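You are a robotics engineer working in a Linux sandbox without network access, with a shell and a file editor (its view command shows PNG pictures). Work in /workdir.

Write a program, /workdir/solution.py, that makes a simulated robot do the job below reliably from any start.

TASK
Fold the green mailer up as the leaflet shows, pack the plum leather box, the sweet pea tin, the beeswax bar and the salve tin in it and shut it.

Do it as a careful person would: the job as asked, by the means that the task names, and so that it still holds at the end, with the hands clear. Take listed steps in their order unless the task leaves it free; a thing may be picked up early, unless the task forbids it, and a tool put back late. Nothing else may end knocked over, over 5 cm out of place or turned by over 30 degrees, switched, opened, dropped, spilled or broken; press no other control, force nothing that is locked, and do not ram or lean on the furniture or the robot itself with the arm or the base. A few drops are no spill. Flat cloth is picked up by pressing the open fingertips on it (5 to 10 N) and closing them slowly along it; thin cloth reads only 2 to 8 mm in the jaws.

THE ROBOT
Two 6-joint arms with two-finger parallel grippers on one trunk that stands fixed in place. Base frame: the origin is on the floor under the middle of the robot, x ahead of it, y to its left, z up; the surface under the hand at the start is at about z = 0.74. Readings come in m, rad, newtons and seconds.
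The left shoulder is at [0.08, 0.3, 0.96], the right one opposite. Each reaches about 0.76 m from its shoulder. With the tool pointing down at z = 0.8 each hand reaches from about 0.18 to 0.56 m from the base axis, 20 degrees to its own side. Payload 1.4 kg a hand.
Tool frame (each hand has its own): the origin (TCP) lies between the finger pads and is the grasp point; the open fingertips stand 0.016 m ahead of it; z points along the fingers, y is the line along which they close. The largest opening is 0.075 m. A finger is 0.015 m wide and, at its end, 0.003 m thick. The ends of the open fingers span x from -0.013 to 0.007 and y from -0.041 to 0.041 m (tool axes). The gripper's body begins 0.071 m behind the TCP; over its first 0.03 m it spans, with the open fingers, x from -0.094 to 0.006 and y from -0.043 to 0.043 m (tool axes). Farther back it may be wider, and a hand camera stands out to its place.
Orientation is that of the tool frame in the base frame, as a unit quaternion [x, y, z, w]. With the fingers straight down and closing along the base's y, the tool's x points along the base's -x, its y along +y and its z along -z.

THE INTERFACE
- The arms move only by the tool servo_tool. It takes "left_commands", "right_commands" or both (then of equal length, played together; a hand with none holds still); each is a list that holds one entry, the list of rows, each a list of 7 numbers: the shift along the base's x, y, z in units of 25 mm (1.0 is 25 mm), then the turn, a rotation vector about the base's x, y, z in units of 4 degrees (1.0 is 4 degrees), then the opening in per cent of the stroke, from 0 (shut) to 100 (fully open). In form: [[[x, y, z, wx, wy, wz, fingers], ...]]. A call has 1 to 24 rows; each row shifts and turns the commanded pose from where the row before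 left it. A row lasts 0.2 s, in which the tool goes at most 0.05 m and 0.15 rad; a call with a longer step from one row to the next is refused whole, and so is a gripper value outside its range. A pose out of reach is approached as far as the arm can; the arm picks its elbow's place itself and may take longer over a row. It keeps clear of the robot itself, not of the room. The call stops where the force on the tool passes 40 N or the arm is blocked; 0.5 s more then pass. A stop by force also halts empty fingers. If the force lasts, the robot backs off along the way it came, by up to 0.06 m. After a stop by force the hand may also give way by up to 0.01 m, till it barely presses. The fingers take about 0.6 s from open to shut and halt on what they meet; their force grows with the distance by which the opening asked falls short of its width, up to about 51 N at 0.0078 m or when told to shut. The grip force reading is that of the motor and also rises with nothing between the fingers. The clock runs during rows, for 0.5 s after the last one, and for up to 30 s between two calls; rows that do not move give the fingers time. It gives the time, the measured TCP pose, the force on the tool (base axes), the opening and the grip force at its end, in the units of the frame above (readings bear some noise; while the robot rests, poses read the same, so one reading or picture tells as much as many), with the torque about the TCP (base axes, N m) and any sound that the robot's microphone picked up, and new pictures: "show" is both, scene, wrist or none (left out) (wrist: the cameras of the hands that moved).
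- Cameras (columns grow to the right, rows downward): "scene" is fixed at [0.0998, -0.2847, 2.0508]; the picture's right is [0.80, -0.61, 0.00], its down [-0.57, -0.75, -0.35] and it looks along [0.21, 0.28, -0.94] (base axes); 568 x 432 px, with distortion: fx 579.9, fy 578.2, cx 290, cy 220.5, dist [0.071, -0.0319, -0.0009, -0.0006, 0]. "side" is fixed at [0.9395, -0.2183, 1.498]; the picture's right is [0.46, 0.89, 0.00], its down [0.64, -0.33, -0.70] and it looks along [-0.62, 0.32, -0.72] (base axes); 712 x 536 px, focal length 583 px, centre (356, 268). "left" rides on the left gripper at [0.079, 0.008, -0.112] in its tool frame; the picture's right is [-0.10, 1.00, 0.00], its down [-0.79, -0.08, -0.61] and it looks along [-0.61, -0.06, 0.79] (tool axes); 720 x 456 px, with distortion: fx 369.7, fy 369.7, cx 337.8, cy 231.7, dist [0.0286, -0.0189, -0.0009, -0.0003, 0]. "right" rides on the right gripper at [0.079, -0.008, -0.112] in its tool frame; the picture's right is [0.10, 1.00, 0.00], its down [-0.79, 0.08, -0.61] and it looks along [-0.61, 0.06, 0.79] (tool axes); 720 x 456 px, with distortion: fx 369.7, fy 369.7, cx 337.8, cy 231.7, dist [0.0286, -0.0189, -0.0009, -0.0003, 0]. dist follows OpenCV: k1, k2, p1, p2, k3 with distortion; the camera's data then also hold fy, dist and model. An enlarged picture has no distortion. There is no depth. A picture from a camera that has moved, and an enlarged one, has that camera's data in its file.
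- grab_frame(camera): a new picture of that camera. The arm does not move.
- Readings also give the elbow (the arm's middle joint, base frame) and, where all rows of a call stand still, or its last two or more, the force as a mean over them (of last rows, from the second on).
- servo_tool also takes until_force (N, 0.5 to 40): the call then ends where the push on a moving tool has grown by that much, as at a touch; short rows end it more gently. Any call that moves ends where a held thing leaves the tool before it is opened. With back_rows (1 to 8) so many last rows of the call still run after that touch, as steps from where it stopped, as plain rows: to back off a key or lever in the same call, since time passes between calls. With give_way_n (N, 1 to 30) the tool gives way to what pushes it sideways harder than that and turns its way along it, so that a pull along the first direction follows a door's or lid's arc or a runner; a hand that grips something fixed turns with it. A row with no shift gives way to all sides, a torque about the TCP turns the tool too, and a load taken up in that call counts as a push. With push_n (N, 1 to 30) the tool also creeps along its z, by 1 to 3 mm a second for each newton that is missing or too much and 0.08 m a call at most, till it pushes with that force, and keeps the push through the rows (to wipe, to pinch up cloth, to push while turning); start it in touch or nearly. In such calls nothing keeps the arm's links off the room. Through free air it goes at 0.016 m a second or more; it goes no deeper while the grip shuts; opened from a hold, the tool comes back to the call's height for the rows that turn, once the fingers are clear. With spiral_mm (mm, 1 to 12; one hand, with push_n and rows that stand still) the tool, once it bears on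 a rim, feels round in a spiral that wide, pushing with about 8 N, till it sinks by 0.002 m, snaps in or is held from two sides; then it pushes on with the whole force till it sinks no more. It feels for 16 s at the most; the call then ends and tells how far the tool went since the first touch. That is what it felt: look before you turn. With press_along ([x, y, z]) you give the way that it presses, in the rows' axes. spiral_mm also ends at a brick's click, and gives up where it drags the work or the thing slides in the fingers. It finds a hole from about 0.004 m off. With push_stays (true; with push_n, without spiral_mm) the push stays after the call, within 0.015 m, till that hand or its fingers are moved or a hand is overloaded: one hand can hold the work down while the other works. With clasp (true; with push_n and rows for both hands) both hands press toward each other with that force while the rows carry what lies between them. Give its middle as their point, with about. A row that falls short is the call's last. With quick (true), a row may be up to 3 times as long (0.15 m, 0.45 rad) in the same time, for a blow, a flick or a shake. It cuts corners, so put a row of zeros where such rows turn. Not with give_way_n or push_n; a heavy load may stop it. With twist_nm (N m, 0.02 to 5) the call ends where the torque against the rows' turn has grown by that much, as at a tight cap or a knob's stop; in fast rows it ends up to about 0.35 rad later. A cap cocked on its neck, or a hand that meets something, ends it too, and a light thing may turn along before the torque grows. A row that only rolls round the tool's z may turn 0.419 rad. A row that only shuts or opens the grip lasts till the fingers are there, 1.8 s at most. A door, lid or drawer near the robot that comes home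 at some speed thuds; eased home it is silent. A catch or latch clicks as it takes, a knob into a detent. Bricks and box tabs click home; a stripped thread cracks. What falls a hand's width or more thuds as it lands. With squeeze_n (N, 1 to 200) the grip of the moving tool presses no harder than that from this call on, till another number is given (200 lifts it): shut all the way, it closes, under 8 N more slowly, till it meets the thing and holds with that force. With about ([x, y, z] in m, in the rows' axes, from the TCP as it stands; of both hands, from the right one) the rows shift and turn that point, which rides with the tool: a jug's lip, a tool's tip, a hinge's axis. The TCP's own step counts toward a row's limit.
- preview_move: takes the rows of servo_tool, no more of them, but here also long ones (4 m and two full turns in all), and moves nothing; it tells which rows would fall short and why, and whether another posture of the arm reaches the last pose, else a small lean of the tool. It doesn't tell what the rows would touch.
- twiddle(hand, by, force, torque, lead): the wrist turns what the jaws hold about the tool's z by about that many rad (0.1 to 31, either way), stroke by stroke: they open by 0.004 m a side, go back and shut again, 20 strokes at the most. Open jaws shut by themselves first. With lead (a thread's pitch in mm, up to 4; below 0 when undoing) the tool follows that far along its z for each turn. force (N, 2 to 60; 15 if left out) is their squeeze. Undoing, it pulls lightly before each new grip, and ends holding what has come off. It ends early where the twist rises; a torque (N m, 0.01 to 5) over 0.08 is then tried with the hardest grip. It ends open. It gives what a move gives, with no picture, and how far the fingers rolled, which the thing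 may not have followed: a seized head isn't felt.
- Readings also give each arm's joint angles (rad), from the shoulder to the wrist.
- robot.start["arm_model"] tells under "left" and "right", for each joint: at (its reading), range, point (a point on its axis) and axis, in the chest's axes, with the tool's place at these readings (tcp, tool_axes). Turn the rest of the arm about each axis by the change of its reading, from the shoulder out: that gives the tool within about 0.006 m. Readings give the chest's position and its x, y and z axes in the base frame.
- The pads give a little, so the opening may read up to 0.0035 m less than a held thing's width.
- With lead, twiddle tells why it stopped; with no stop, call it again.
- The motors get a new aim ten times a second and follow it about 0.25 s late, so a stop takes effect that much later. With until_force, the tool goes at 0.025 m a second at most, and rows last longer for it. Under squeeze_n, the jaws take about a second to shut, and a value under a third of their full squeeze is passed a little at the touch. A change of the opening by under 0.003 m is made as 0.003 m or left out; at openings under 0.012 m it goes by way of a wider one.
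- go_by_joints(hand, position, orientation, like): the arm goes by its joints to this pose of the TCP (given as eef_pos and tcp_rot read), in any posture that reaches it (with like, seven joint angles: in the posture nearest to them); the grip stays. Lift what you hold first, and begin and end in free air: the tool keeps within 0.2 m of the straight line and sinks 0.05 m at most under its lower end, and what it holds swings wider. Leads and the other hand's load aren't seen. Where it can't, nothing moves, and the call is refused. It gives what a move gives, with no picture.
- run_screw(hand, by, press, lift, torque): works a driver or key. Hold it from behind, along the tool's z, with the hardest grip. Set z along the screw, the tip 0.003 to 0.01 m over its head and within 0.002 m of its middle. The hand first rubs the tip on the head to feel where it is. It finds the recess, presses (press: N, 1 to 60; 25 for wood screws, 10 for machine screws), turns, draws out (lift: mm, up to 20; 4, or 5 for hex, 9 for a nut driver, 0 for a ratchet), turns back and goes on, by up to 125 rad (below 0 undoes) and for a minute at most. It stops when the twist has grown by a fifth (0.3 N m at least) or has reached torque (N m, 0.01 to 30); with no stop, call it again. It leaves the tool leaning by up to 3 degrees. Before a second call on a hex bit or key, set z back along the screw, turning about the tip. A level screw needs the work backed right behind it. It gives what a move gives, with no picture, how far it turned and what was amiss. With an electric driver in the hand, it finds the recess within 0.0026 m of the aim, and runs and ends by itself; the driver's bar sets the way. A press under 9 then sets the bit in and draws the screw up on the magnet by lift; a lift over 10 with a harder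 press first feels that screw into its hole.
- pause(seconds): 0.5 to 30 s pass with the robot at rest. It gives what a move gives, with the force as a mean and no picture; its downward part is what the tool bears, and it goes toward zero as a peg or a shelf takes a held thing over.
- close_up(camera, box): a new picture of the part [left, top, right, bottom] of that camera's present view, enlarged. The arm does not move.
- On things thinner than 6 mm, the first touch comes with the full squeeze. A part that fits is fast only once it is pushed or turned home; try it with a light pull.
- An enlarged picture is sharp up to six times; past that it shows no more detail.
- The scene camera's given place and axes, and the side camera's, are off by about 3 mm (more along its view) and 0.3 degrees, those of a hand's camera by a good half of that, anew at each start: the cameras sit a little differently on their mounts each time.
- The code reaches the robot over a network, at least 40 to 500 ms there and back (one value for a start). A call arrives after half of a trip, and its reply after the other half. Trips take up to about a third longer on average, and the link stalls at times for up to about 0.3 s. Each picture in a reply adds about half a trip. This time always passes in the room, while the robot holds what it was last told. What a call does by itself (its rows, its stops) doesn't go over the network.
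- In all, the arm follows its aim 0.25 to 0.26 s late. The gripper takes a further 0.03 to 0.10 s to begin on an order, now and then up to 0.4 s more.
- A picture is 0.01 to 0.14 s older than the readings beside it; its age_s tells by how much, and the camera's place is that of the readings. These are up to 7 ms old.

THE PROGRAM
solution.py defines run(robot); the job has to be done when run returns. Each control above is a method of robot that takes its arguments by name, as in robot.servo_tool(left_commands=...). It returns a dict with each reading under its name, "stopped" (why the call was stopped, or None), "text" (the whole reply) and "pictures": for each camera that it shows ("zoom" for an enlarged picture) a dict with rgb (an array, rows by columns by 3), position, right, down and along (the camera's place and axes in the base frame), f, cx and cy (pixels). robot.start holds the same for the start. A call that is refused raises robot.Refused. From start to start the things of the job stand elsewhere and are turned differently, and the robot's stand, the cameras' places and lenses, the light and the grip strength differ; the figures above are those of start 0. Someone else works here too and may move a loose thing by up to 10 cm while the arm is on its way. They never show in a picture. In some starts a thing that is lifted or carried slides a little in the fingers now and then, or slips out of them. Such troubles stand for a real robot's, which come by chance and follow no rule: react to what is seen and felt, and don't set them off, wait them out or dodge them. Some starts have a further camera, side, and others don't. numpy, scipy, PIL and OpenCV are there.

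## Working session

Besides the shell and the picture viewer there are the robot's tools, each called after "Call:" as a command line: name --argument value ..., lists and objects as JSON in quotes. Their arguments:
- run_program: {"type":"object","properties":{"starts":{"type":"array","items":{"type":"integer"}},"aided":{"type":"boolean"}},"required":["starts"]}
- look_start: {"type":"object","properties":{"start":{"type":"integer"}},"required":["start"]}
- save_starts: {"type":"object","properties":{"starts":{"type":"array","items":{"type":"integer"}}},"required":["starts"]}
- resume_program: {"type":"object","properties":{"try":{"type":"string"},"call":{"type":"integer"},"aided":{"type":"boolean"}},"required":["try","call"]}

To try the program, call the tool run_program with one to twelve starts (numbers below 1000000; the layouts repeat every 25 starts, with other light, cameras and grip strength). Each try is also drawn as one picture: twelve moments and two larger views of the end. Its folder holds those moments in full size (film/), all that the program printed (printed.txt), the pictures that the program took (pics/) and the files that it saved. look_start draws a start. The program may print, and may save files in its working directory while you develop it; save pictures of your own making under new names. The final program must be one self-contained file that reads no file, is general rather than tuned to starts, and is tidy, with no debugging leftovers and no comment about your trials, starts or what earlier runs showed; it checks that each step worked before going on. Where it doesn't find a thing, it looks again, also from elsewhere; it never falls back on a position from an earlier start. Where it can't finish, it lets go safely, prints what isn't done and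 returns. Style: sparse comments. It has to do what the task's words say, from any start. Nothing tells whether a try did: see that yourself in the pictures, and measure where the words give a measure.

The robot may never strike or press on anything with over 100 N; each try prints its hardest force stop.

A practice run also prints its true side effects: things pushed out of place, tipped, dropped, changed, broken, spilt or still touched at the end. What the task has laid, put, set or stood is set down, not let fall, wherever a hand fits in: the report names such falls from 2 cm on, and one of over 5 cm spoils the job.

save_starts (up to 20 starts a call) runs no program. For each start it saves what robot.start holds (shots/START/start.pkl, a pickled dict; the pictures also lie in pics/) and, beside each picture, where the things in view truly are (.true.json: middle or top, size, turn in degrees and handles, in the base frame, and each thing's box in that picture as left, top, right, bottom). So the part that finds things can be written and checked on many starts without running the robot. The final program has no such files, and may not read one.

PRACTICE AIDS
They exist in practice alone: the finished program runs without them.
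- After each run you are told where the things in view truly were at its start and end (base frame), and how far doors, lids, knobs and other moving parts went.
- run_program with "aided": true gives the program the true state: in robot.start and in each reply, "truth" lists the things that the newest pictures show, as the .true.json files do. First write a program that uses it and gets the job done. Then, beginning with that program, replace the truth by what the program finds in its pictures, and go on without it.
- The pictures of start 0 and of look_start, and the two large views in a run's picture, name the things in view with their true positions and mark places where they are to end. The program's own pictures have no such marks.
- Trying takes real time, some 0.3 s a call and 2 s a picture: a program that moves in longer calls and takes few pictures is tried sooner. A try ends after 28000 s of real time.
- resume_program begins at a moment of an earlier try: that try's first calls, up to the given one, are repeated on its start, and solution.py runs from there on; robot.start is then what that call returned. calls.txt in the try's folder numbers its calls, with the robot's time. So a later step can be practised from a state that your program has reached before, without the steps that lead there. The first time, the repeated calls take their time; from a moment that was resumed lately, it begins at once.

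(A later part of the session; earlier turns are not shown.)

```bash
cd /workdir; cat src/c_space.py src/e_motion.py
```

```text
def finger_balls():
    """Rows of x, y (outward from the pad), z and radius in mm."""
    balls = []
    for z, r, n in ((14.5, 1.5, 3), (8, 2, 3), (0, 2.4, 4), (-10, 3, 5), (-22, 5, 5), (-36, 8, 5), (-52, 11, 5), (-64, 12, 5)):
        slant = max(-94, -6 - (16 - z) * 88 / 73)
        for t in np.linspace(0, 1, n):
            thick = max(min(r, 3), r * (1 - 0.4 * t))
            balls.append((6 - r + t * (slant + 1.5 * thick - 6 + r), thick, z, thick))
    return balls


def tool_balls(hand, finger, rail):
    """Centres, radii and the jaw that carries each."""
    eye = np.array([90, 8 * SIDE[hand], -122])
    balls = [(x, jaw * y, z, r, jaw) for x, y, z, r in finger for jaw in (1, -1)]
    balls += [(*ball, 0) for ball in rail]
    balls += [(-44, 0, -115, 32, 0), (-44, 0, -140, 33, 0), (-44, 0, -170, 42, 0), (*eye, 20, 0)]
    balls += [(*(eye * (t, t, 1)), 10, 0) for t in (0, 0.22, 0.44, 0.66)]
    balls = np.array(balls, float)
    return balls[:, :3] / 1000, balls[:, 3] / 1000, balls[:, 4]


FINE = {hand: tool_balls(hand, finger_balls(),
                         [(x, y, -86, 15) for x in (-79, -56, -32, -9) for y in (-28, 0, 28)]
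                         + [(x, y, -78, 7) for x in (-87, -1) for y in (-36, 36)]) for hand in HANDS}
COARSE = {hand: tool_balls(hand, [(-3, 2, 4, 13), (-17, 5, -22, 24), (-14, 10, -55, 25), (-48, 9, -50, 24), (-81, 11, -64, 19)],
                           [(x, y, -85, 28) for x in (-74, -14) for y in (-23, 23)]) for hand in HANDS}
LINK_RADII = mm(41, 42, 41, 35, 35, 35, 52, 52, 46, 38, 38, 38)


def body(hand, q, gap, model):
    """Centres and radii of balls that cover the hand and the arm, for several sets of joint angles."""
    centres, radii, jaws = model[hand]
    centres = centres + np.outer(jaws * gap / 2, EY)
    T, points, axes = joint_frames(hand, np.reshape(q, (-1, 6)))
    _, shoulder, elbow, top, wrist, _ = points.transpose(1, 0, 2)
    knee = elbow + (top - elbow) * 0.29 + np.cross(top - elbow, axes[:, 1]) * 0.175
    links = [wrist + 0.063 * SIDE[hand] * axes[:, 4], (wrist + top) / 2] + [top + t * (knee - top) for t in (0, 0.24, 0.48, 0.72, 1)]
    links += [(knee + elbow) / 2] + [elbow + t * (shoulder - elbow) for t in (0, 0.25, 0.5, 0.75)]
    tool = centres @ T[:, :3, :3].transpose(0, 2, 1) + T[:, None, :3, 3]
    return np.concatenate([tool, np.stack(links, 1)], 1), np.r_[radii, LINK_RADII]


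def box_distance(X, T, half):
    beyond = np.abs(apply(inv(T), X)) - half
    return np.linalg.norm(np.maximum(beyond, 0), axis=-1) + np.minimum(beyond.max(-1), 0)


STAND = [(pose(p=(0.025, 0, 0.82)), mm(135, 440, 30)), (pose(p=(-0.1, 0, 1.2)), mm(40, 40, 400))]
MARGINS = np.r_[np.clip(0.14 * np.linalg.norm(FINE['left'][0] - TIP, axis=1) - 0.003, -0.002, 0.014), np.full(len(LINK_RADII), 0.016)]
ARM_MARGIN, STAND_MARGIN = 0.024, 0.016
TIGHT = 60


def stand_room(X, radii):
    return np.min([(box_distance(X[:, :-3], *box) - radii[:-3]).min(1) for box in STAND], 0)


def apart(left, right):
    (X, a), (Y, b) = left, right
    return (np.linalg.norm(X[:, :, None] - Y[:, None], axis=-1) - a[:, None] - b).min((1, 2))


def overlap(X, radii, others):
    flat, (centres, sizes) = X.reshape(-1, 3).astype(np.float32), (np.float32(part) for part in others)
    room = np.sqrt(np.abs((flat ** 2).sum(1) + (centres ** 2).sum(1)[:, None] - 2 * centres @ flat.T)) - sizes[:, None]
    return (radii - room.min(0).reshape(X.shape[:2])).max(1)


class Space:
    """What a hand keeps clear of: the table, panels, boxes, the robot's stand and the other arm.

    The arms keep apart both where they are and where their aims lead, as the robot's own check asks."""

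    def __init__(self, panels, boxes, cargo, arm=None, lead=None):
        self.panels, self.boxes, self.cargo, self.arm, self.lead = panels, boxes, cargo, arm, lead

    def beside(self, hand, T, gap, push=(0, 0, 0)):
        q = solve_joints(hand, T)
        arm, lead = ((X[0], radii) for X, radii in (body(hand, a, gap, COARSE) for a in (q, q + give(hand, q, push))))
        return Space(self.panels, self.boxes, self.cargo, arm, lead)

    def room(self, X, reach):
        room = X[:, 2] - TABLE_Z
        for T, half in self.boxes:
            near = np.flatnonzero(X[:, 2] < T[2, 3] + np.abs(T[2, :3]) @ half + reach)
            room[near] = np.minimum(room[near], box_distance(X[near], T, half))
        for name, T in self.panels.items():
            off = np.abs(X @ T[:3, 2] - T[:3, 3] @ T[:3, 2] - CARD / 2) - CARD / 2
            near = np.flatnonzero(off < reach)
            flat = (X[near] - T[:3, 3]) @ T[:3, :2]
            beyond = PANELS[name].beyond(flat)
            room[near] = np.minimum(room[near], np.hypot(np.maximum(beyond, 0), np.maximum(off[near], 0)))
        return room

    def pierced(self, hand, T, gap):
        """For sequences of tool poses: at which of them a finger has passed through a panel."""
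        centres, _, jaws = FINE[hand]
        X = (centres + np.outer(jaws * gap / 2, EY)) @ np.swapaxes(T[..., :3, :3], -1, -2) + T[..., None, :3, 3]
        hits = np.zeros(X.shape[:-1], bool)[..., 1:, :]
        for name, frame in self.panels.items():
            local = apply(inv(frame), X) - CARD / 2 * EZ
            before, after = local[..., :-1, :, :], local[..., 1:, :, :]
            over = before[..., 2] * after[..., 2] < 0
            before, after = before[over], after[over]
            flat = (before + (after - before) * before[:, 2:] / (before - after)[:, 2:])[:, :2]
            hits[over] |= PANELS[name].beyond(flat) < 0.002
        return np.cumsum(hits.any(-1), -1) > 0

    def cost(self, hand, T, gap, extra=0.0, push=(0, 0, 0)):
        """Roughly the square, in mm, of how much room is missing at each tool pose; over TIGHT is too little."""
        q = solve_joints(hand, T)
        cost = (np.maximum(0.16 - joint_room(q), 0) * 75) ** 2
        live = np.flatnonzero(cost < 400)
        cost[cost >= 400] = 1e4
        if not len(live):
            return cost
        places = [(q[live], self.arm)]
        if np.any(push) or self.arm and np.any(self.arm[0] != self.lead[0]):
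            lead = q[live] + give(hand, q[live], push)
            cost[live] += (np.maximum(0.06 - joint_room(lead), 0) * 100) ** 2
            places.append((lead, self.lead))
        lack = np.zeros(len(live))
        for angles, other in places:
            X, radii = body(hand, angles, gap, COARSE)
            lack = np.maximum(lack, STAND_MARGIN - stand_room(X, radii))
            if other:
                lack = np.maximum(lack, overlap(X, radii, other) + ARM_MARGIN + extra)
        cost[live] += (800 * lack) ** 2
        live = live[cost[live] < 400]
        X, radii = body(hand, q[live], gap, FINE)
        reach = np.tile(radii + MARGINS + extra, len(live))
        lack = 1000 * np.maximum(reach - self.room(X.reshape(-1, 3), reach), 0).reshape(X.shape[:2])
        cost[live] += 0.7 * lack.max(1, initial=0) ** 2 + 0.15 * (lack ** 2).sum(1)
        if hand in self.cargo and len(live):
            X = self.cargo[hand] @ T[live, :3, :3].transpose(0, 2, 1) + T[live, None, :3, 3]
            room = self.room(X.reshape(-1, 3), 0.014 + extra).reshape(X.shape[:2]).min(1)
            cost[live] += (1000 * np.maximum(0.014 + extra - room, 0)) ** 2
        return cost


def orientations():
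    k = np.arange(190) + 0.5
    tilt, bearing = np.arccos(1 - 1.1 * k / len(k)), k * np.pi * (3 - 5 ** 0.5)
    leans = Rot.from_rotvec(np.c_[np.cos(bearing), np.sin(bearing), 0 * k] * tilt[:, None]).as_matrix()
    return np.array([lean @ rot(EZ, roll) @ DOWN for lean in leans for roll in rad(np.arange(0, 360, 15))])


ORIENTATIONS = orientations()
JITTER = Rot.from_rotvec(np.r_[[[0, 0, 0]], np.random.default_rng(0).normal(0, rad(4), (120, 3))]).as_matrix()


class Station:
    """A moment of a stroke: place(R) gives the tool poses for orientations R, and what each costs."""

    def __init__(self, space, gap=0.0, push=(0, 0, 0), place=None):
        self.place, self.space, self.gap, self.push = place, space, gap, push


def steer(hand, stations):
    """Tool poses through the stations that keep the most room and turn little, and the worst cost among them."""
    options = [ORIENTATIONS] * len(stations)
    for _ in range(3):
        layers, total = [], None
        for station, R in zip(stations, options):
            T, wish = station.place(R)
            T, wish = T[wish < 200], wish[wish < 200]
            cost = station.space.cost(hand, T, station.gap, push=station.push)
            keep = np.flatnonzero(cost < 400)
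            if not len(keep):
                return None, np.inf
            T, cost, own = T[keep], cost[keep], (cost + wish)[keep]
            came = None
            if layers:
                now, last = (np.float32(deg(solve_joints(hand, poses))) for poses in (T, layers[-1][0]))
                turn = (now ** 2).sum(1)[:, None] + (last ** 2).sum(1) - 2 * now @ last.T
                through = total.astype(np.float32) + 0.02 * turn + 2 * np.maximum(turn - 26 ** 2, 0)
                came = through.argmin(1)
                own = own + through[np.arange(len(came)), came]
            layers.append((T, cost, came))
            total = own
        k, path, worst = total.argmin(), [], 0
        for T, cost, came in layers[::-1]:
            path.insert(0, T[k])
            worst = max(worst, cost[k])
            k = None if came is None else came[k]
        options = [JITTER @ T[:3, :3] for T in path]
    if np.abs(np.diff(solve_joints(hand, np.array(path)), axis=0)).max() > rad(32):
        worst = max(worst, 2 * TIGHT)
    return path, worst


def choose(hand, strokes, stations, wish):
    """The best of several whole strokes (stroke, station, 4, 4), and its worst cost."""
    worst, total = np.zeros(len(strokes)), np.array(wish, float)
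    for k, station in enumerate(stations):
        live = np.flatnonzero(worst < 400)
        cost = station.space.cost(hand, strokes[live, k], station.gap, push=station.push)
        worst[live] = np.maximum(worst[live], cost)
        total[live] += cost / len(stations)
    best = np.argmin(total + worst)
    return best, worst[best]


def joint_line(hand, A, B, step=0.02):
    a, b = solve_joints(hand, A), solve_joints(hand, B)
    shift, turn = distance(A, B)
    n = int(np.ceil(max(shift, 0.22 * turn, 0.2 * np.abs(a - b).max(), step) / step))
    return joint_frames(hand, a + np.arange(1, n + 1)[:, None] / n * (b - a))[0]


def route(hand, A, B, gaps, space, extra, tries):
    """A way between two tool poses that is clear for both openings of the jaws, as a list of poses, or None."""
    random = np.random.default_rng(1)
    cramped = {gap: 10 + 1.3 * space.cost(hand, np.array([A, B]), gap, extra) for gap in gaps}

    def clear(T):
        fade = np.clip(1.3 - np.linalg.norm(T[:, None, :3, 3] - [A[:3, 3], B[:3, 3]], axis=2) / 0.03, 0, 1)
        return all(np.all(space.cost(hand, T, gap, extra) < np.maximum((fade * ends).max(1), 20)) for gap, ends in cramped.items())

    def leg(C, D):
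        line = np.concatenate([[C], joint_line(hand, C, D, 0.008)])
        return clear(line[::5]) and not any(space.pierced(hand, line, gap).any() for gap in gaps) and clear(line)

    def exits(T):
        ways = (EZ, -T[:3, 2], unit(EZ / 2 - T[:3, 2]), unit(EZ + SIDE[hand] * EY), SIDE[hand] * EY, unit(EZ - EX))
        places = [shifted(T, length * way) for length in (0.04, 0.08, 0.13) for way in ways]
        return [T] + [C for C in places if clear(C[None]) and leg(T, C)]

    if leg(A, B):
        return list(joint_line(hand, A, B))
    starts, ends = exits(A), exits(B)
    ways = [(C, D) for C in starts for D in ends]
    ways.sort(key=lambda way: sum(distance(*pair)[0] for pair in zip((A, *way), (*way, B))))
    ways = ways[1:40]
    for k in range(tries):
        C, D = starts[random.integers(len(starts))], ends[random.integers(len(ends))]
        via = between(C, D, random.uniform(0.2, 0.8))
        spread = 0.03 + 0.0008 * k
        via = pose(rot(random.normal(0, 4 * spread, 3), 1) @ via[:3, :3],
                   via[:3, 3] + spread * (random.normal(0, 1, 3) + EZ + SIDE[hand] * EY / 2))
        if clear(via[None]):
            ways.append((C, via, D))
    for way in ways:
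        if all(leg(C, D) for C, D in zip(way, way[1:])):
            return [T for C, D in zip((A, *way), (*way, B)) if C is not D for T in joint_line(hand, C, D)]
    return None


FLEX, BACKLASH = mm(1.3, 1.3, 1.3, 9, 14, 10), mm(2.7, 0.7, 0, 2.2, 1.8, 1.8)
FRICTION, FRICTION_RISE = mm(6.3, 9.5, 1, 9, 9, 9), mm(1.5, 1.6, 3.5, 6, 9, 6)
WRIST_LAG = np.array([0, 0, 0, 0.8, 0.8, 0.8])


def loads(hand, q, push, contact=TIP):
    """Torque on each joint from the arm's weight and from the fingertips' push."""
    T, points, axes = joint_frames(hand, q)
    masses = ((1.4, points[1:3].mean(0), 2), (1.0, points[2:4].mean(0), 3), (0.45, points[4], 4), (0.9, apply(T, (-0.03, 0, -0.09)), 6))
    weight = sum(9.81 * mass * np.cross(centre - points, axes)[:, 2] * (np.arange(6) < joints) for mass, centre, joints in masses)
    return weight - give(hand, q, push, contact) * STIFFNESS


def slack(load, way):
    """How far each link stands from where its motor reads."""
    return FLEX * load + BACKLASH * np.clip(4 * load - way * np.maximum(1 - np.abs(4 * load), 0), -1, 1)


class Aim:
    """A wanted true tool pose, with the jaws' opening and the force that the fingertips are to exert."""

    def __init__(self, T, gap=None, push=(0, 0, 0), rows=0.01):
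        self.T, self.gap, self.push, self.rows = T, gap, np.array(push, float), rows


class Arm:
    """Turns wanted poses into commands that allow for the joints' offsets, friction and softness."""

    contact = TIP

    def __init__(self, hand, reading, belief):
        self.hand, self.belief = hand, belief
        self.read(reading)
        self.restart(STROKE)

    def read(self, reading):
        self.q = np.delete(reading[self.hand + '_joint angles'], 2)
        self.gap = reading[self.hand + '_finger_gap']
        self.force = np.array(reading[self.hand + '_ft_force'])

    def restart(self, gap):
        self.way, self.trim, self.push = np.zeros(6), np.zeros(6), np.zeros(3)
        self.wanted, self.path = self.q, self.links
        self.sent, self.aim = joint_frames(self.hand, self.q)[0], Aim(self.T, gap)

    @property
    def links(self):
        return self.q + slack(loads(self.hand, self.q, self.push, self.contact), self.way)

    @property
    def T(self):
        return self.belief.tool(self.hand, self.links)

    def command(self, aim):
        """The joint angles that are wanted, and those to be asked for."""
        q = self.belief.joints(self.hand, aim.T)
        moved, load = q - self.path, loads(self.hand, q, aim.push, self.contact)
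        self.way = np.clip(self.way + moved / 0.002, -1, 1)
        self.trim = self.trim * np.exp(-np.abs(moved) / 0.03)
        self.path, self.wanted, self.aim, self.push = q, q - slack(load, self.way), aim, aim.push
        return q, self.wanted + self.way * (FRICTION + FRICTION_RISE * np.abs(load)) + self.trim + give(self.hand, q, aim.push, self.contact)

    def correct(self):
        """Lean on each joint that has stuck short of its place."""
        miss = self.wanted - self.q
        off = np.abs(miss) > np.array([1.5, 1.5, 1.5, 3, 3, 8]) / 1000
        turned = off & (np.sign(miss) != self.way)
        self.trim = np.where(turned, 0, self.trim + off * np.clip(miss, -0.012, 0.012))
        self.way = np.where(off, np.sign(miss), self.way)

    def follow(self, aims):
        """The poses to ask for, with a lead for the wrist, which lags behind the other joints."""
        first = self.path
        path, asked = (np.array(part) for part in zip(*map(self.command, aims)))
        path = np.vstack([first, path, path[-1]])
        asked += WRIST_LAG * (path[2:] - path[:-2]) / 2
        return joint_frames(self.hand, np.clip(asked, Q_MIN + 0.01, Q_MAX - 0.01))[0]

    def rows_to(self, T, gap, n):
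        rows, self.sent = [row(self.sent, T, gap, n)] * n, T
        return rows


def row(A, B, gap, parts=1):
    shift, turn = (B[:3, 3] - A[:3, 3]) / 0.025, deg(rotvec(B[:3, :3] @ A[:3, :3].T)) / 4
    return [float(v) for v in (*shift / parts, *turn / parts, np.clip(100 * gap / STROKE, 0, 100))]


def spread(last, path, step, turn):
    """One aim a row along a list of aims, at an even pace."""
    aims = [last]
    for aim in path:
        aims.append(Aim(aim.T, aims[-1].gap if aim.gap is None else aim.gap, aim.push, aim.rows))
    lengths = [max(d / step, a / turn, np.linalg.norm(A.push - B.push) / 8, B.rows)
               for A, B in zip(aims, aims[1:]) for d, a in [distance(A.T, B.T)]]
    marks = np.r_[0, np.cumsum(lengths)]

    def at(share):
        k = min(np.searchsorted(marks, share * marks[-1] - 1e-9), len(lengths))
        A, B, t = aims[k - 1], aims[k], (share * marks[-1] - marks[k - 1]) / lengths[k - 1]
        return Aim(between(A.T, B.T, t), A.gap + t * (B.gap - A.gap), A.push + t * (B.push - A.push))

    return marks[-1], at


class Rig:
    def __init__(self, robot):
        self.robot, self.belief, self.clicks = robot, Belief(), 0
        self.arms = {hand: Arm(hand, robot.start, self.belief) for hand in HANDS}

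    def call(self, control, **arguments):
        reply = getattr(self.robot, control)(**arguments)
        self.clicks += ''.join(re.findall('heard:.*', reply['text'])).count('click')
        if 'left_joint angles' in reply:
            for arm in self.arms.values():
                arm.read(reply)
        return reply

    def move(self, paths, step=0.025, turn=0.11, rest=0, carrying=False, **options):
        """Take the hands together along their lists of aims."""
        saved = {hand: dict(vars(arm)) for hand, arm in self.arms.items()}
        paths = {hand: spread(self.arms[hand].aim, path, step, turn) for hand, path in paths.items()}
        count = int(np.ceil(max(length for length, _ in paths.values())))
        aims = {hand: [at(min(k / count, 1)) for k in range(1, count + rest + 2)] for hand, (_, at) in paths.items()}
        asked = {hand: self.arms[hand].follow(aims[hand]) for hand in paths}
        rows, sent, gaps = self.cut_up(asked, {hand: [aim.gap for aim in aims[hand]] for hand in paths})
        if not self.allowed(sent, saved):
            for hand, arm in self.arms.items():
                vars(arm).update(saved[hand])
            raise Failure('the arms would come too near each other')
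        done = 0
        while done < len(sent['left']):
            reply = self.call('servo_tool', **{hand + '_commands': [r[done:done + 24]] for hand, r in rows.items()}, **options)
            if not carrying and 'left the tool' in (reply['stopped'] or ''):
                done = min(done + int(re.search(r'\d+', reply['stopped'])[0]), len(sent['left']) - 1)
                for hand in paths:
                    self.arms[hand].sent = joint_frames(hand, self.arms[hand].q)[0]
                rows, sent, gaps = self.cut_up({hand: sent[hand][done:] for hand in paths}, {hand: gaps[hand][done:] for hand in paths})
                done = 0
            elif reply['stopped'] or 'out of reach' in reply['text']:
                for hand in paths:
                    self.realign(hand, reply['stopped'])
                raise Stopped(f"a hand was held up ({reply['stopped'] or 'out of reach'})")
            else:
                done += 24

    def cut_up(self, asked, gaps):
        """Rows that are short enough, with the poses and openings that they lead to."""
        rows, sent, openings = {hand: [] for hand in asked}, {hand: [] for hand in HANDS}, {hand: [] for hand in asked}
        for k in range(max(map(len, asked.values()))):
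            n = int(np.ceil(max(max(d / 0.049, a / 0.148, 1) for hand in asked for d, a in [distance(self.arms[hand].sent, asked[hand][k])])))
            for hand in asked:
                rows[hand] += self.arms[hand].rows_to(asked[hand][k], gaps[hand][k], n)
                openings[hand] += [gaps[hand][k]] * n
            for hand, arm in self.arms.items():
                sent[hand] += [arm.sent] * n
        return rows, {hand: np.array(poses) for hand, poses in sent.items()}, openings

    def allowed(self, sent, saved):
        """Where the way is tight, ask the robot whether it would follow it."""
        balls = {hand: body(hand, solve_joints(hand, poses), self.arms[hand].aim.gap, COARSE) for hand, poses in sent.items()}
        room = apart(*balls.values())
        for X, radii in balls.values():
            room = np.minimum(room, stand_room(X, radii))
        tight = [k for k in np.argsort(room)[:8] if room[k] < 0.012]
        if not tight:
            return True
        rows = {}
        for hand, poses in sent.items():
            picked = [saved[hand]['sent'], *poses[sorted({*tight, *range(0, max(tight), len(poses) // 15 + 1)})]]
            rows[hand + '_commands'] = [[row(A, B, self.arms[hand].aim.gap) for A, B in zip(picked, picked[1:])]]
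        return 'fall short' not in self.call('preview_move', **rows)['text']

    def realign(self, hand, stopped):
        arm = self.arms[hand]
        T = joint_frames(hand, arm.q)[0]
        if not stopped:
            with suppress(self.robot.Refused):
                self.call('go_by_joints', hand=hand, position=T[:3, 3].tolist(),
                          orientation=Rot.from_matrix(T[:3, :3]).as_quat().tolist())
        arm.restart(arm.aim.gap)
        arm.sent = T

    def settle(self, hands, within=0.002, tries=2):
        for _ in range(tries):
            late = [hand for hand in hands if distance(self.arms[hand].T, self.arms[hand].aim.T)[0] > within]
            if not late:
                return
            for hand in late:
                self.arms[hand].correct()
            self.move({hand: [self.arms[hand].aim] for hand in late})
```

```bash
cd /workdir; cat src/d_view.py src/f_sight.py src/k_job.py
```

```text
CHEST = pose(p=(0, 0, 0.96))
CORNERS = np.array([[a, b, c] for a in (-1, 1) for b in (-1, 1) for c in (-1, 1)])


class View:
    """A picture with its camera, and its pixels sorted by colour."""

    def __init__(self, camera, picture, arm=None):
        axes = np.c_[picture['right'], picture['down'], picture['along']]
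        self.camera, self.T = camera, pose(Rot.from_matrix(axes).as_matrix(), picture['position'])
        self.mount, self.q = (inv(joint_frames(camera, arm.q)[0]) @ self.T, arm.links) if arm else (self.T, None)
        self.f = np.array([picture['f'], picture.get('fy') or picture['f']])
        self.c = np.array([picture['cx'], picture['cy']]) - 0.5
        self.dist = np.zeros(5) if picture.get('dist') is None else np.array(picture['dist'], float)
        self.rgb = cv2.GaussianBlur(np.asarray(picture['rgb'], np.float32), (0, 0), 0.7)
        self.shape = self.rgb.shape[:2]
        r, g, b = cv2.split(self.rgb)
        self.tint = g - np.maximum(r, b)
        self.green = self.tint / (self.rgb.max(-1) + 12)
        self.hidden = np.zeros(self.shape, np.uint8)

    def pixels(self, X):
        """Pixels of points given in the camera's frame."""
        z = np.maximum(X[..., 2], 0.004)
        x, y = X[..., 0] / z, X[..., 1] / z
        k1, k2, p1, p2, k3 = self.dist
        r2 = np.minimum(x * x + y * y, 1.8)
        g = 1 + r2 * (k1 + r2 * (k2 + r2 * k3))
        xy = np.stack([x * g + p1 * 2 * x * y + p2 * (r2 + 2 * x * x), y * g + p1 * (r2 + 2 * y * y) + p2 * 2 * x * y], -1)
        return xy * self.f + self.c

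    def project(self, X):
        return self.pixels(apply(inv(self.T), X))

    def depth(self, X):
        return (X - self.T[:3, 3]) @ self.T[:3, 2]

    def sample(self, image, uv, outside=0):
        flat = np.ascontiguousarray(uv, np.float32).reshape(-1, 2)
        padded = np.resize(flat, (max(1, -(-len(flat) // 1000)), 1000, 2))
        got = cv2.remap(image, padded, None, cv2.INTER_LINEAR, borderMode=cv2.BORDER_CONSTANT, borderValue=outside)
        return got.reshape((-1,) + image.shape[2:])[:len(flat)].reshape(uv.shape[:-1] + image.shape[2:])

    def shows(self, uv):
        return self.sample(self.hidden, uv, 1) == 0

    def hide(self, balls, boxes):
        self.hidden[:] = 0
        if self.camera in HANDS:
            self.hidden[int(0.775 * self.shape[0]):] = 1
        for X, radii in balls:
            for uv, z, r in zip(self.project(X), self.depth(X), radii):
                if z > r + 0.03 and np.abs(uv).max() < 3000:
                    cv2.circle(self.hidden, tuple(np.round(uv).astype(int)), int(self.f[0] * (1.15 * r + 0.003) / z), 1, -1)
        for T, half in boxes:
            X = apply(T, CORNERS * half)
            if self.depth(X).min() > 0.03:
                cv2.fillConvexPoly(self.hidden, cv2.convexHull(np.clip(self.project(X), -9e3, 9e3).astype(np.int32)), 1)
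        self.greenness = cv2.resize(np.clip(self.green / 0.04 - 1, -1, 1) * (self.hidden == 0), None, fx=0.5, fy=0.5, interpolation=cv2.INTER_AREA)

    def cover(self, poses):
        """The green less the other colours within the panels' outlines, in square metres at one metre."""
        inside = np.zeros(self.greenness.shape, np.uint8)
        for name, T in poses.items():
            X = apply(inv(self.T) @ T, PANELS[name].corners)
            X = X[X[:, 2] > 0.03]
            if len(X) > 2:
                corners = np.clip(self.pixels(X) - 0.5, -4e3, 4e3) * 8
                cv2.fillConvexPoly(inside, cv2.convexHull(corners.astype(np.int32)), 1, shift=4)
        return self.greenness[inside > 0].sum() * 4 / self.f.prod()

    def edges(self, poses, names):
        """For each panel: the points where its face should be seen to end, and the way out in the picture."""
        eye, found = self.T[:3, 3], []
        for name in names:
            panel, T = PANELS[name], poses[name]
            spots = panel.spots + CARD * EZ * (apply(inv(T), eye)[2] > 0)
            X, out = apply(T, spots), panel.normals @ T[:3, :3].T
            sight = eye - X
            sight /= np.linalg.norm(sight, axis=1)[:, None]
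            uv, scale = self.project(X), self.f[0] / np.maximum(self.depth(X), 0.01)
            along = np.cross(T[:3, 2], out)
            t = self.project(X + 0.001 * along) - uv
            n = np.c_[t[:, 1], -t[:, 0]] / (np.linalg.norm(t, axis=1)[:, None] + 1e-9)
            n *= np.where(((self.project(X + 0.001 * out) - uv) * n).sum(1) < 0, -1, 1)[:, None]
            ok = (self.depth(X) > 0.04) & self.shows(uv) & (np.abs(sight @ T[:3, 2]) * scale > 70)
            across = np.cross(along, sight)
            across *= (np.sign((across * out).sum(1)) / (np.linalg.norm(across, axis=1) + 1e-9))[:, None]
            rim = np.abs((across @ T[:3, 2])) * CARD * scale * ((sight * out).sum(1) > 0) * panel.cut
            found.append((name, spots[ok], X[ok], uv[ok], n[ok], across[ok] / scale[ok, None], rim[ok]))
        edges = []
        for name, spots, X, uv, n, pixel, rim in found:
            if len(X):
                front = first_hit(eye, np.r_[X - 2 * pixel, X + 2.5 * pixel], poses, name).reshape(2, -1)
                ok = (front.min(0) > 0.998) & ((rim > 1.3) | (front[1] == np.inf))
                edges.append((name, spots[ok], uv[ok], n[ok]))
        return edges

    def green_ends(self, uv, n, reach):
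        """How far along n the nearest end of the green lies; nan where there is none within reach."""
        most = int(reach.max())
        offsets = np.arange(-most - 3, most + 4)
        line = uv[:, None] + offsets[:, None] * n[:, None]
        green, tint, clear = self.sample(self.green, line), self.sample(self.tint, line), self.shows(line)
        drop = tint[:, 2:-4] - tint[:, 4:-2]
        before, after = np.maximum(green[:, :-6], green[:, 1:-5]), np.minimum(green[:, 4:-2], green[:, 5:-1])
        good = (before > 0.06) & (after < 0.45 * before) & clear[:, :-6] & clear[:, 6:] & (drop > 3)
        good[:, 1:-1] &= (drop[:, 1:-1] >= drop[:, :-2]) & (drop[:, 1:-1] > drop[:, 2:])
        good[:, [0, -1]] = False
        good &= np.abs(offsets[3:-3]) <= reach[:, None]
        k = np.clip(np.where(good, np.abs(offsets[3:-3]), 1e3).argmin(1), 1, 2 * most - 1)
        a, b, c = (drop[np.arange(len(k)), k + d] for d in (-1, 0, 1))
        return np.where(good.any(1), offsets[k + 3] + 0.5 * (a - c) / np.minimum(a - 2 * b + c, -1e-6), np.nan)


def twists(axes, points):
    return np.c_[axes, np.cross(points, axes)]


def slides(axes):
    return np.c_[np.zeros((len(axes), 3)), axes]


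def nudge(T, d):
    return T @ pose(rot(d[3:], 1), d[:3])


class Belief:
    """What is known of the joints' offsets, the cameras' places, the mailer's place and its fold angles."""

    def __init__(self):
        def mount(shift, turn):
            return [shift / 1000] * 3 + [rad(turn)] * 3

        parts = {'place': [0.015, 0.015, rad(3)], 'scene': mount(5, 0.3), 'side': mount(5, 0.3), 'trunk': mm(5, 3, 3, 3, 5, 25)}
        for hand in HANDS:
            parts.update({hand + ' joints': mm(20, 8, 10, 32, 30, 50), hand: mount(1.7, 0.2), hand + ' play': mount(0.6, 0.14)})
        parts.update({name: [rad(0.1)] for name in FOLDS})
        ends = np.cumsum([len(part) for part in parts.values()])
        self.at = {name: slice(end - len(part), end) for (name, part), end in zip(parts.items(), ends)}
        self.first = np.concatenate(list(parts.values()))
        self.x, self.P, self.locked = np.zeros(ends[-1]), np.diag(self.first ** 2), set()
        self['trunk'][:] = mm(0, 1, -3, 0, -24, 0)
        for hand in HANDS:
            self[hand + ' joints'][:] = mm(0, 10, -6, 0, 0, 0)

    def __getitem__(self, name):
        return self.x[self.at[name]]

    def set(self, name, value, sigma):
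        at = self.at[name]
        self.x[at], self.P[at], self.P[:, at] = value, 0, 0
        self.P[at, at] = np.diag(np.broadcast_to(np.square(sigma), at.stop - at.start))

    def loosen(self, name, sigma):
        at = self.at[name]
        self.P[at, at] += np.diag(np.broadcast_to(np.square(sigma), at.stop - at.start))

    def lock(self, names):
        for name in names:
            self.set(name, rad(90), rad(0.5))
            self.locked.add(name)

    def doubt(self, name):
        return np.sqrt(np.diag(self.P)[self.at[name]])

    @property
    def M(self):
        x, y, yaw = self['place']
        return pose(rot(EZ, yaw), (x, y, TABLE_Z))

    @property
    def angles(self):
        return {name: float(deg(self[name][0])) for name in FOLDS}

    def poses(self, changes=None):
        return panel_poses(self.M, {**self.angles, **(changes or {})})

    @property
    def trunk(self):
        return nudge(CHEST, self['trunk']) @ inv(CHEST)

    def tool(self, hand, q):
        return self.trunk @ joint_frames(hand, q + self[hand + ' joints'])[0]

    def joints(self, hand, T):
        return solve_joints(hand, inv(self.trunk) @ T) - self[hand + ' joints']

    def aim(self, view):
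        """Put the view's camera where it is believed to be; returns how each unknown moves the world in it."""
        camera, moves = view.camera, np.zeros((len(self.x), 6))
        if camera in HANDS:
            T, points, axes = joint_frames(camera, view.q + self[camera + ' joints'])
            view.T = nudge(self.trunk @ T @ view.mount, self[camera] + self[camera + ' play'])
            moves[self.at[camera + ' joints']] = -twists(axes @ self.trunk[:3, :3].T, apply(self.trunk, points))
            moves[self.at['trunk']] = -np.r_[slides(np.eye(3)), twists(np.eye(3), CHEST[:3, 3])]
        else:
            view.T = nudge(view.mount, self[camera])
        axes = view.T[:3, :3].T
        for name in (camera, camera + ' play'):
            if name in self.at:
                moves[self.at[name]] = -np.r_[slides(axes), twists(axes, view.T[:3, 3])]
        moves[self.at['place']] = np.r_[slides([EX, EY]), twists([EZ], self.M[:3, 3])]
        return moves

    def rows(self, view, moves, poses, name, spots, n):
        X = apply(poses[name], spots)
        uv = view.project(X)
        slope = np.stack([((view.project(X + 1e-4 * e) - uv) * n).sum(1) / 1e-4 for e in np.eye(3)], 1)
        moves = moves.copy()
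        for fold in PANELS[name].chain:
            T = poses[fold]
            moves[self.at[fold]] = twists([T[:3, :3] @ PANELS[fold].axis], apply(T, PANELS[fold].point))
        return np.c_[np.cross(X, slope), slope] @ moves.T, np.hypot(0.6, 0.0004 * np.linalg.norm(slope, axis=1))

    def fit(self, views, schedule=(1, 0.7, 0.5, 0.3, 0.17, 0.08, 0, 0)):
        """Fit all unknowns to the card's edges; returns for each panel how many were expected and found."""
        for hand in HANDS:
            self.set(hand + ' play', 0, self.first[self.at[hand + ' play']])
        prior, root = self.x.copy(), np.linalg.cholesky(self.P + 1e-14 * np.eye(len(self.x)))
        H, u = np.eye(len(prior)), np.zeros(len(prior))
        for share in schedule:
            poses, parts, tally = self.poses(), [], {name: np.zeros(2) for name in PANELS}
            for view in views:
                moves = self.aim(view)
                for name, spots, uv, n in view.edges(poses, PANELS):
                    if len(spots):
                        J, noise = self.rows(view, moves, poses, name, spots, n)
                        J = J @ root
                        reach = np.clip(2.5 * share * np.linalg.norm(J, axis=1), 2 + 2 * noise, 55)
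                        off = view.green_ends(uv, n, reach)
                        ok = np.isfinite(off)
                        tally[name] += len(ok), (np.abs(off[ok]) < 2.5 * noise[ok]).sum()
                        parts.append((J[ok], off[ok], np.maximum(noise, reach / 5)[ok]))
            if not parts:
                break
            J, off, scale = (np.concatenate(part) for part in zip(*parts))
            step = np.zeros(len(u))
            for _ in range(6):
                w = 0.25 / (scale ** 2 + (off - J @ step) ** 2)
                H = J.T @ (w[:, None] * J) + np.eye(len(u))
                step = np.linalg.solve(H, J.T @ (w * off) - u)
            u += step
            self.x = prior + root @ u
        self.P = root @ np.linalg.solve(H, root.T)
        for view in views:
            self.aim(view)
        return tally

    def probes(self, view):
        """Points that should look green (+1) and points round them that should not (-1), in the mailer's frame."""
        poses = self.poses()
        inner = [apply(poses[name], (panel.spots - 0.008 * panel.normals)[::4]) for name, panel in PANELS.items() if 'top' not in name]
        outer = [apply(poses[name], (panel.spots + 0.012 * panel.normals)[::3]) for name, panel in PANELS.items()]
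        inner, outer = np.concatenate(inner), np.concatenate(outer)
        outer = outer[first_hit(view.T[:3, 3], outer, poses) == np.inf]
        weights = np.r_[np.full(len(inner), 1 / len(inner)), np.full(len(outer), -1 / max(len(outer), 1))]
        return apply(inv(self.M), np.r_[inner, outer]), weights

    def search(self, views, span, turn):
        """Move the mailer to where its shape covers the green best; returns how well, from -1 to 1."""
        for step in (0.016, 0.004):
            shifts = np.arange(-span, span + 1e-6, step)
            shifts = np.stack(np.meshgrid(shifts, shifts, [0]), -1).reshape(-1, 1, 3)
            turns = steps(-turn, turn, 5 * step)
            score, seen = np.zeros((2, len(turns), len(shifts)))
            for view in views:
                X, weights = self.probes(view)
                for k, angle in enumerate(turns):
                    uv = view.project(apply(self.M @ pose(rot(EZ, angle)), X) + shifts)
                    score[k] += view.sample(view.greenness, uv / 2) @ weights
                    seen[k] += view.shows(uv) @ np.abs(weights)
            k, best = np.unravel_index((score / np.sqrt(seen + 0.3)).argmax(), score.shape)
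            self.x[self.at['place']] += (*shifts[best, 0, :2], turns[k])
            span, turn = step, 5 * step
        self.set('place', self['place'].copy(), (0.005, 0.005, 0.025))
        return score[k, best] / (seen[k, best] + 0.1)

    def support(self, views, changes):
        """How well the pictures bear these fold angles out, by outline and by edges."""
        names = [name for name, panel in PANELS.items() if set(changes) & set(panel.chain)]
        poses, score = self.poses(changes), 0
        for view in views:
            score += view.cover(poses) * max(view.depth(self.M[:3, 3]), 0.15) ** 2 / 3e-5
            edges = view.edges(poses, names)
            if sum(len(edge[1]) for edge in edges):
                X = np.concatenate([apply(poses[name], spots) for name, spots, _, _ in edges])
                uv, n = (np.concatenate([edge[k] for edge in edges]) for k in (2, 3))
                reach = 2 + 0.0025 * view.f[0] / view.depth(X)
                off = np.nan_to_num(view.green_ends(uv, n, reach), nan=99)
                score += (np.maximum(1 - (off / reach) ** 2, 0) - 0.3).sum()
        return score

    def scan(self, views, fold):
        """Set a fold to the angle that the pictures bear out best."""
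        now, doubt = deg(self[fold][0]), max(deg(self.doubt(fold)[0]), 2)

        def best(angles):
            return max(angles, key=lambda angle: self.support(views, {fold: angle}) - 2.5 * np.log1p(((angle - now) / doubt) ** 2 / 2))

        rough = best([now, *steps(max(now - 70, -30), min(now + 50, 130), 4)])
        self.set(fold, rad(best(rough + np.arange(-3, 4))), rad(min(doubt, 3)))

    def refit(self, views, folds=()):
        """Fit, with a search for these folds' angles and for whatever is not seen where it should be."""
        for name in set(FOLDS) - self.locked:
            self.loosen(name, rad(np.clip(abs(self.angles[name]) / 8, 0.3, 2)))
        self.loosen('place', (0.001, 0.001, 0.005))
        for fold in folds:
            self.scan(views, fold)
        for span in (0.016, 0.128, None):
            x, P = self.x.copy(), self.P.copy()
            tally = self.fit(views)
            lost = [name for name in FOLDS if name not in self.locked and poor(sum(tally[other] for other in FOLDS if name in PANELS[other].chain))]
            astray = poor(sum(count for name, count in tally.items() if abs(sum(self.angles[fold] for fold in PANELS[name].chain)) < 4))
            if not span or len(views) < 2 or not astray and (span > 0.1 or not lost):
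                return tally
            self.x, self.P = x, P
            for view in views:
                self.aim(view)
            if astray:
                self.search(views, span, 4 * span)
            for fold in lost:
                self.scan(views, fold)


def poor(count):
    return count[1] < 0.55 * count[0] - 2


class Sight(Rig):
    """Keeps the belief up to date from pictures."""

    def __init__(self, robot):
        super().__init__(robot)
        self.things, self.cargo, self.fixed, self.home = {}, {}, {}, None
        self.bounds = mm(280, 280, 440)

    def view(self, camera, picture):
        view = View(camera, picture, self.arms.get(camera))
        self.belief.aim(view)
        balls = [body(hand, arm.links + self.belief[hand + ' joints'], arm.gap, FINE) for hand, arm in self.arms.items()]
        view.hide([(apply(self.belief.trunk, X[0]), radii) for X, radii in balls], STAND[:1] + list(self.things.values()))
        return view

    def grab(self, camera):
        return self.view(camera, self.call('grab_frame', camera=camera)['pictures'][camera])

    def zoom(self, camera, points):
        """An enlarged view of these points by a fixed camera."""
        whole = self.fixed[camera]
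        uv, size = whole.project(points), np.array(whole.shape[::-1])
        half = np.clip((np.ptp(uv, axis=0) / size).max() + 0.06, 0.17, 1) * size / 2
        middle = np.clip((uv.min(0) + uv.max(0)) / 2, half, size - half)
        box = [int(v) for v in (*(middle - half), *(middle + half))]
        return self.view(camera, self.call('close_up', camera=camera, box=box)['pictures']['zoom'])

    def outline(self):
        return np.concatenate([apply(T, PANELS[name].spots[::6]) for name, T in self.belief.poses().items()])

    def look(self, cameras=None, folds=()):
        """Refit the mailer to new pictures, after a search over the angles of the folds named."""
        views = [self.grab(camera) if camera in HANDS else self.zoom(camera, self.outline())
                 for camera in cameras or (*self.fixed, *HANDS)]
        return self.belief.refit(views, folds)


class Job(Packer):
    def find_mailer(self, views):
        belief = self.belief
        belief.set('place', (0.38, 0, 0), belief.first[belief.at['place']])
        if belief.search(views, 0.208, rad(45)) < 0.4:
            return False
        seen, found = sum(belief.fit(views).values())
        return found > max(40, 0.5 * seen)

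    def lookouts(self, turn, lean, height, aside):
        """Clear poses from which the hands' cameras see the blank."""
        middle, space, aims = apply(self.belief.M, (0.03, 0, 0)), self.space(), {}
        for hand, s in SIDE.items():
            R = rot(EZ, -s * rad(turn)) @ DOWN @ rot(EY, rad(lean[0])) @ rot(EX, s * rad(lean[1]))
            wanted = middle + 0.11 * R[:, 0] * (1, 1, 0) + (0, s * aside, height)
            offsets = np.array(list(product(steps(-0.1, 0.1, 0.025), s * steps(0, 0.12, 0.03), (0, 0.03))))
            T = pose(R, wanted + offsets)
            cost = space.cost(hand, T, SPAN, 0.012) + 1e3 * (s * (T[:, 1, 3] - middle[1] / 2) < 0.12)
            aims[hand] = Aim(T[(cost + 100 * np.linalg.norm(offsets, axis=1)).argmin()], SPAN)
            space = space.beside(hand, aims[hand].T, SPAN)
        return aims

    def survey(self):
        pictures = self.robot.start['pictures']
        self.fixed = {camera: self.view(camera, pictures[camera]) for camera in ('scene', 'side') if camera in pictures}
        if not self.find_mailer([self.fixed['scene']]):
            self.move({hand: [Aim(shifted(arm.T, 0.03 * EZ)), PARKED[hand]] for hand, arm in self.arms.items()})
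            if not self.find_mailer([self.grab(camera) for camera in self.fixed]):
                raise Failure('the flat mailer was not found')
        else:
            self.belief.fit([self.view(camera, picture) for camera, picture in pictures.items() if camera != 'scene'])
        self.home = self.belief.M
        for arm in self.arms.values():
            arm.aim = Aim(arm.T, STROKE)
        for lookout in ((100, (10, 10), 0.1, 0.06), (30, (0, -14), 0.13, 0.08), (85, (-12, 0), 0.08, 0.03)):
            self.arrange(self.lookouts(*lookout))
            self.look(HANDS)
```

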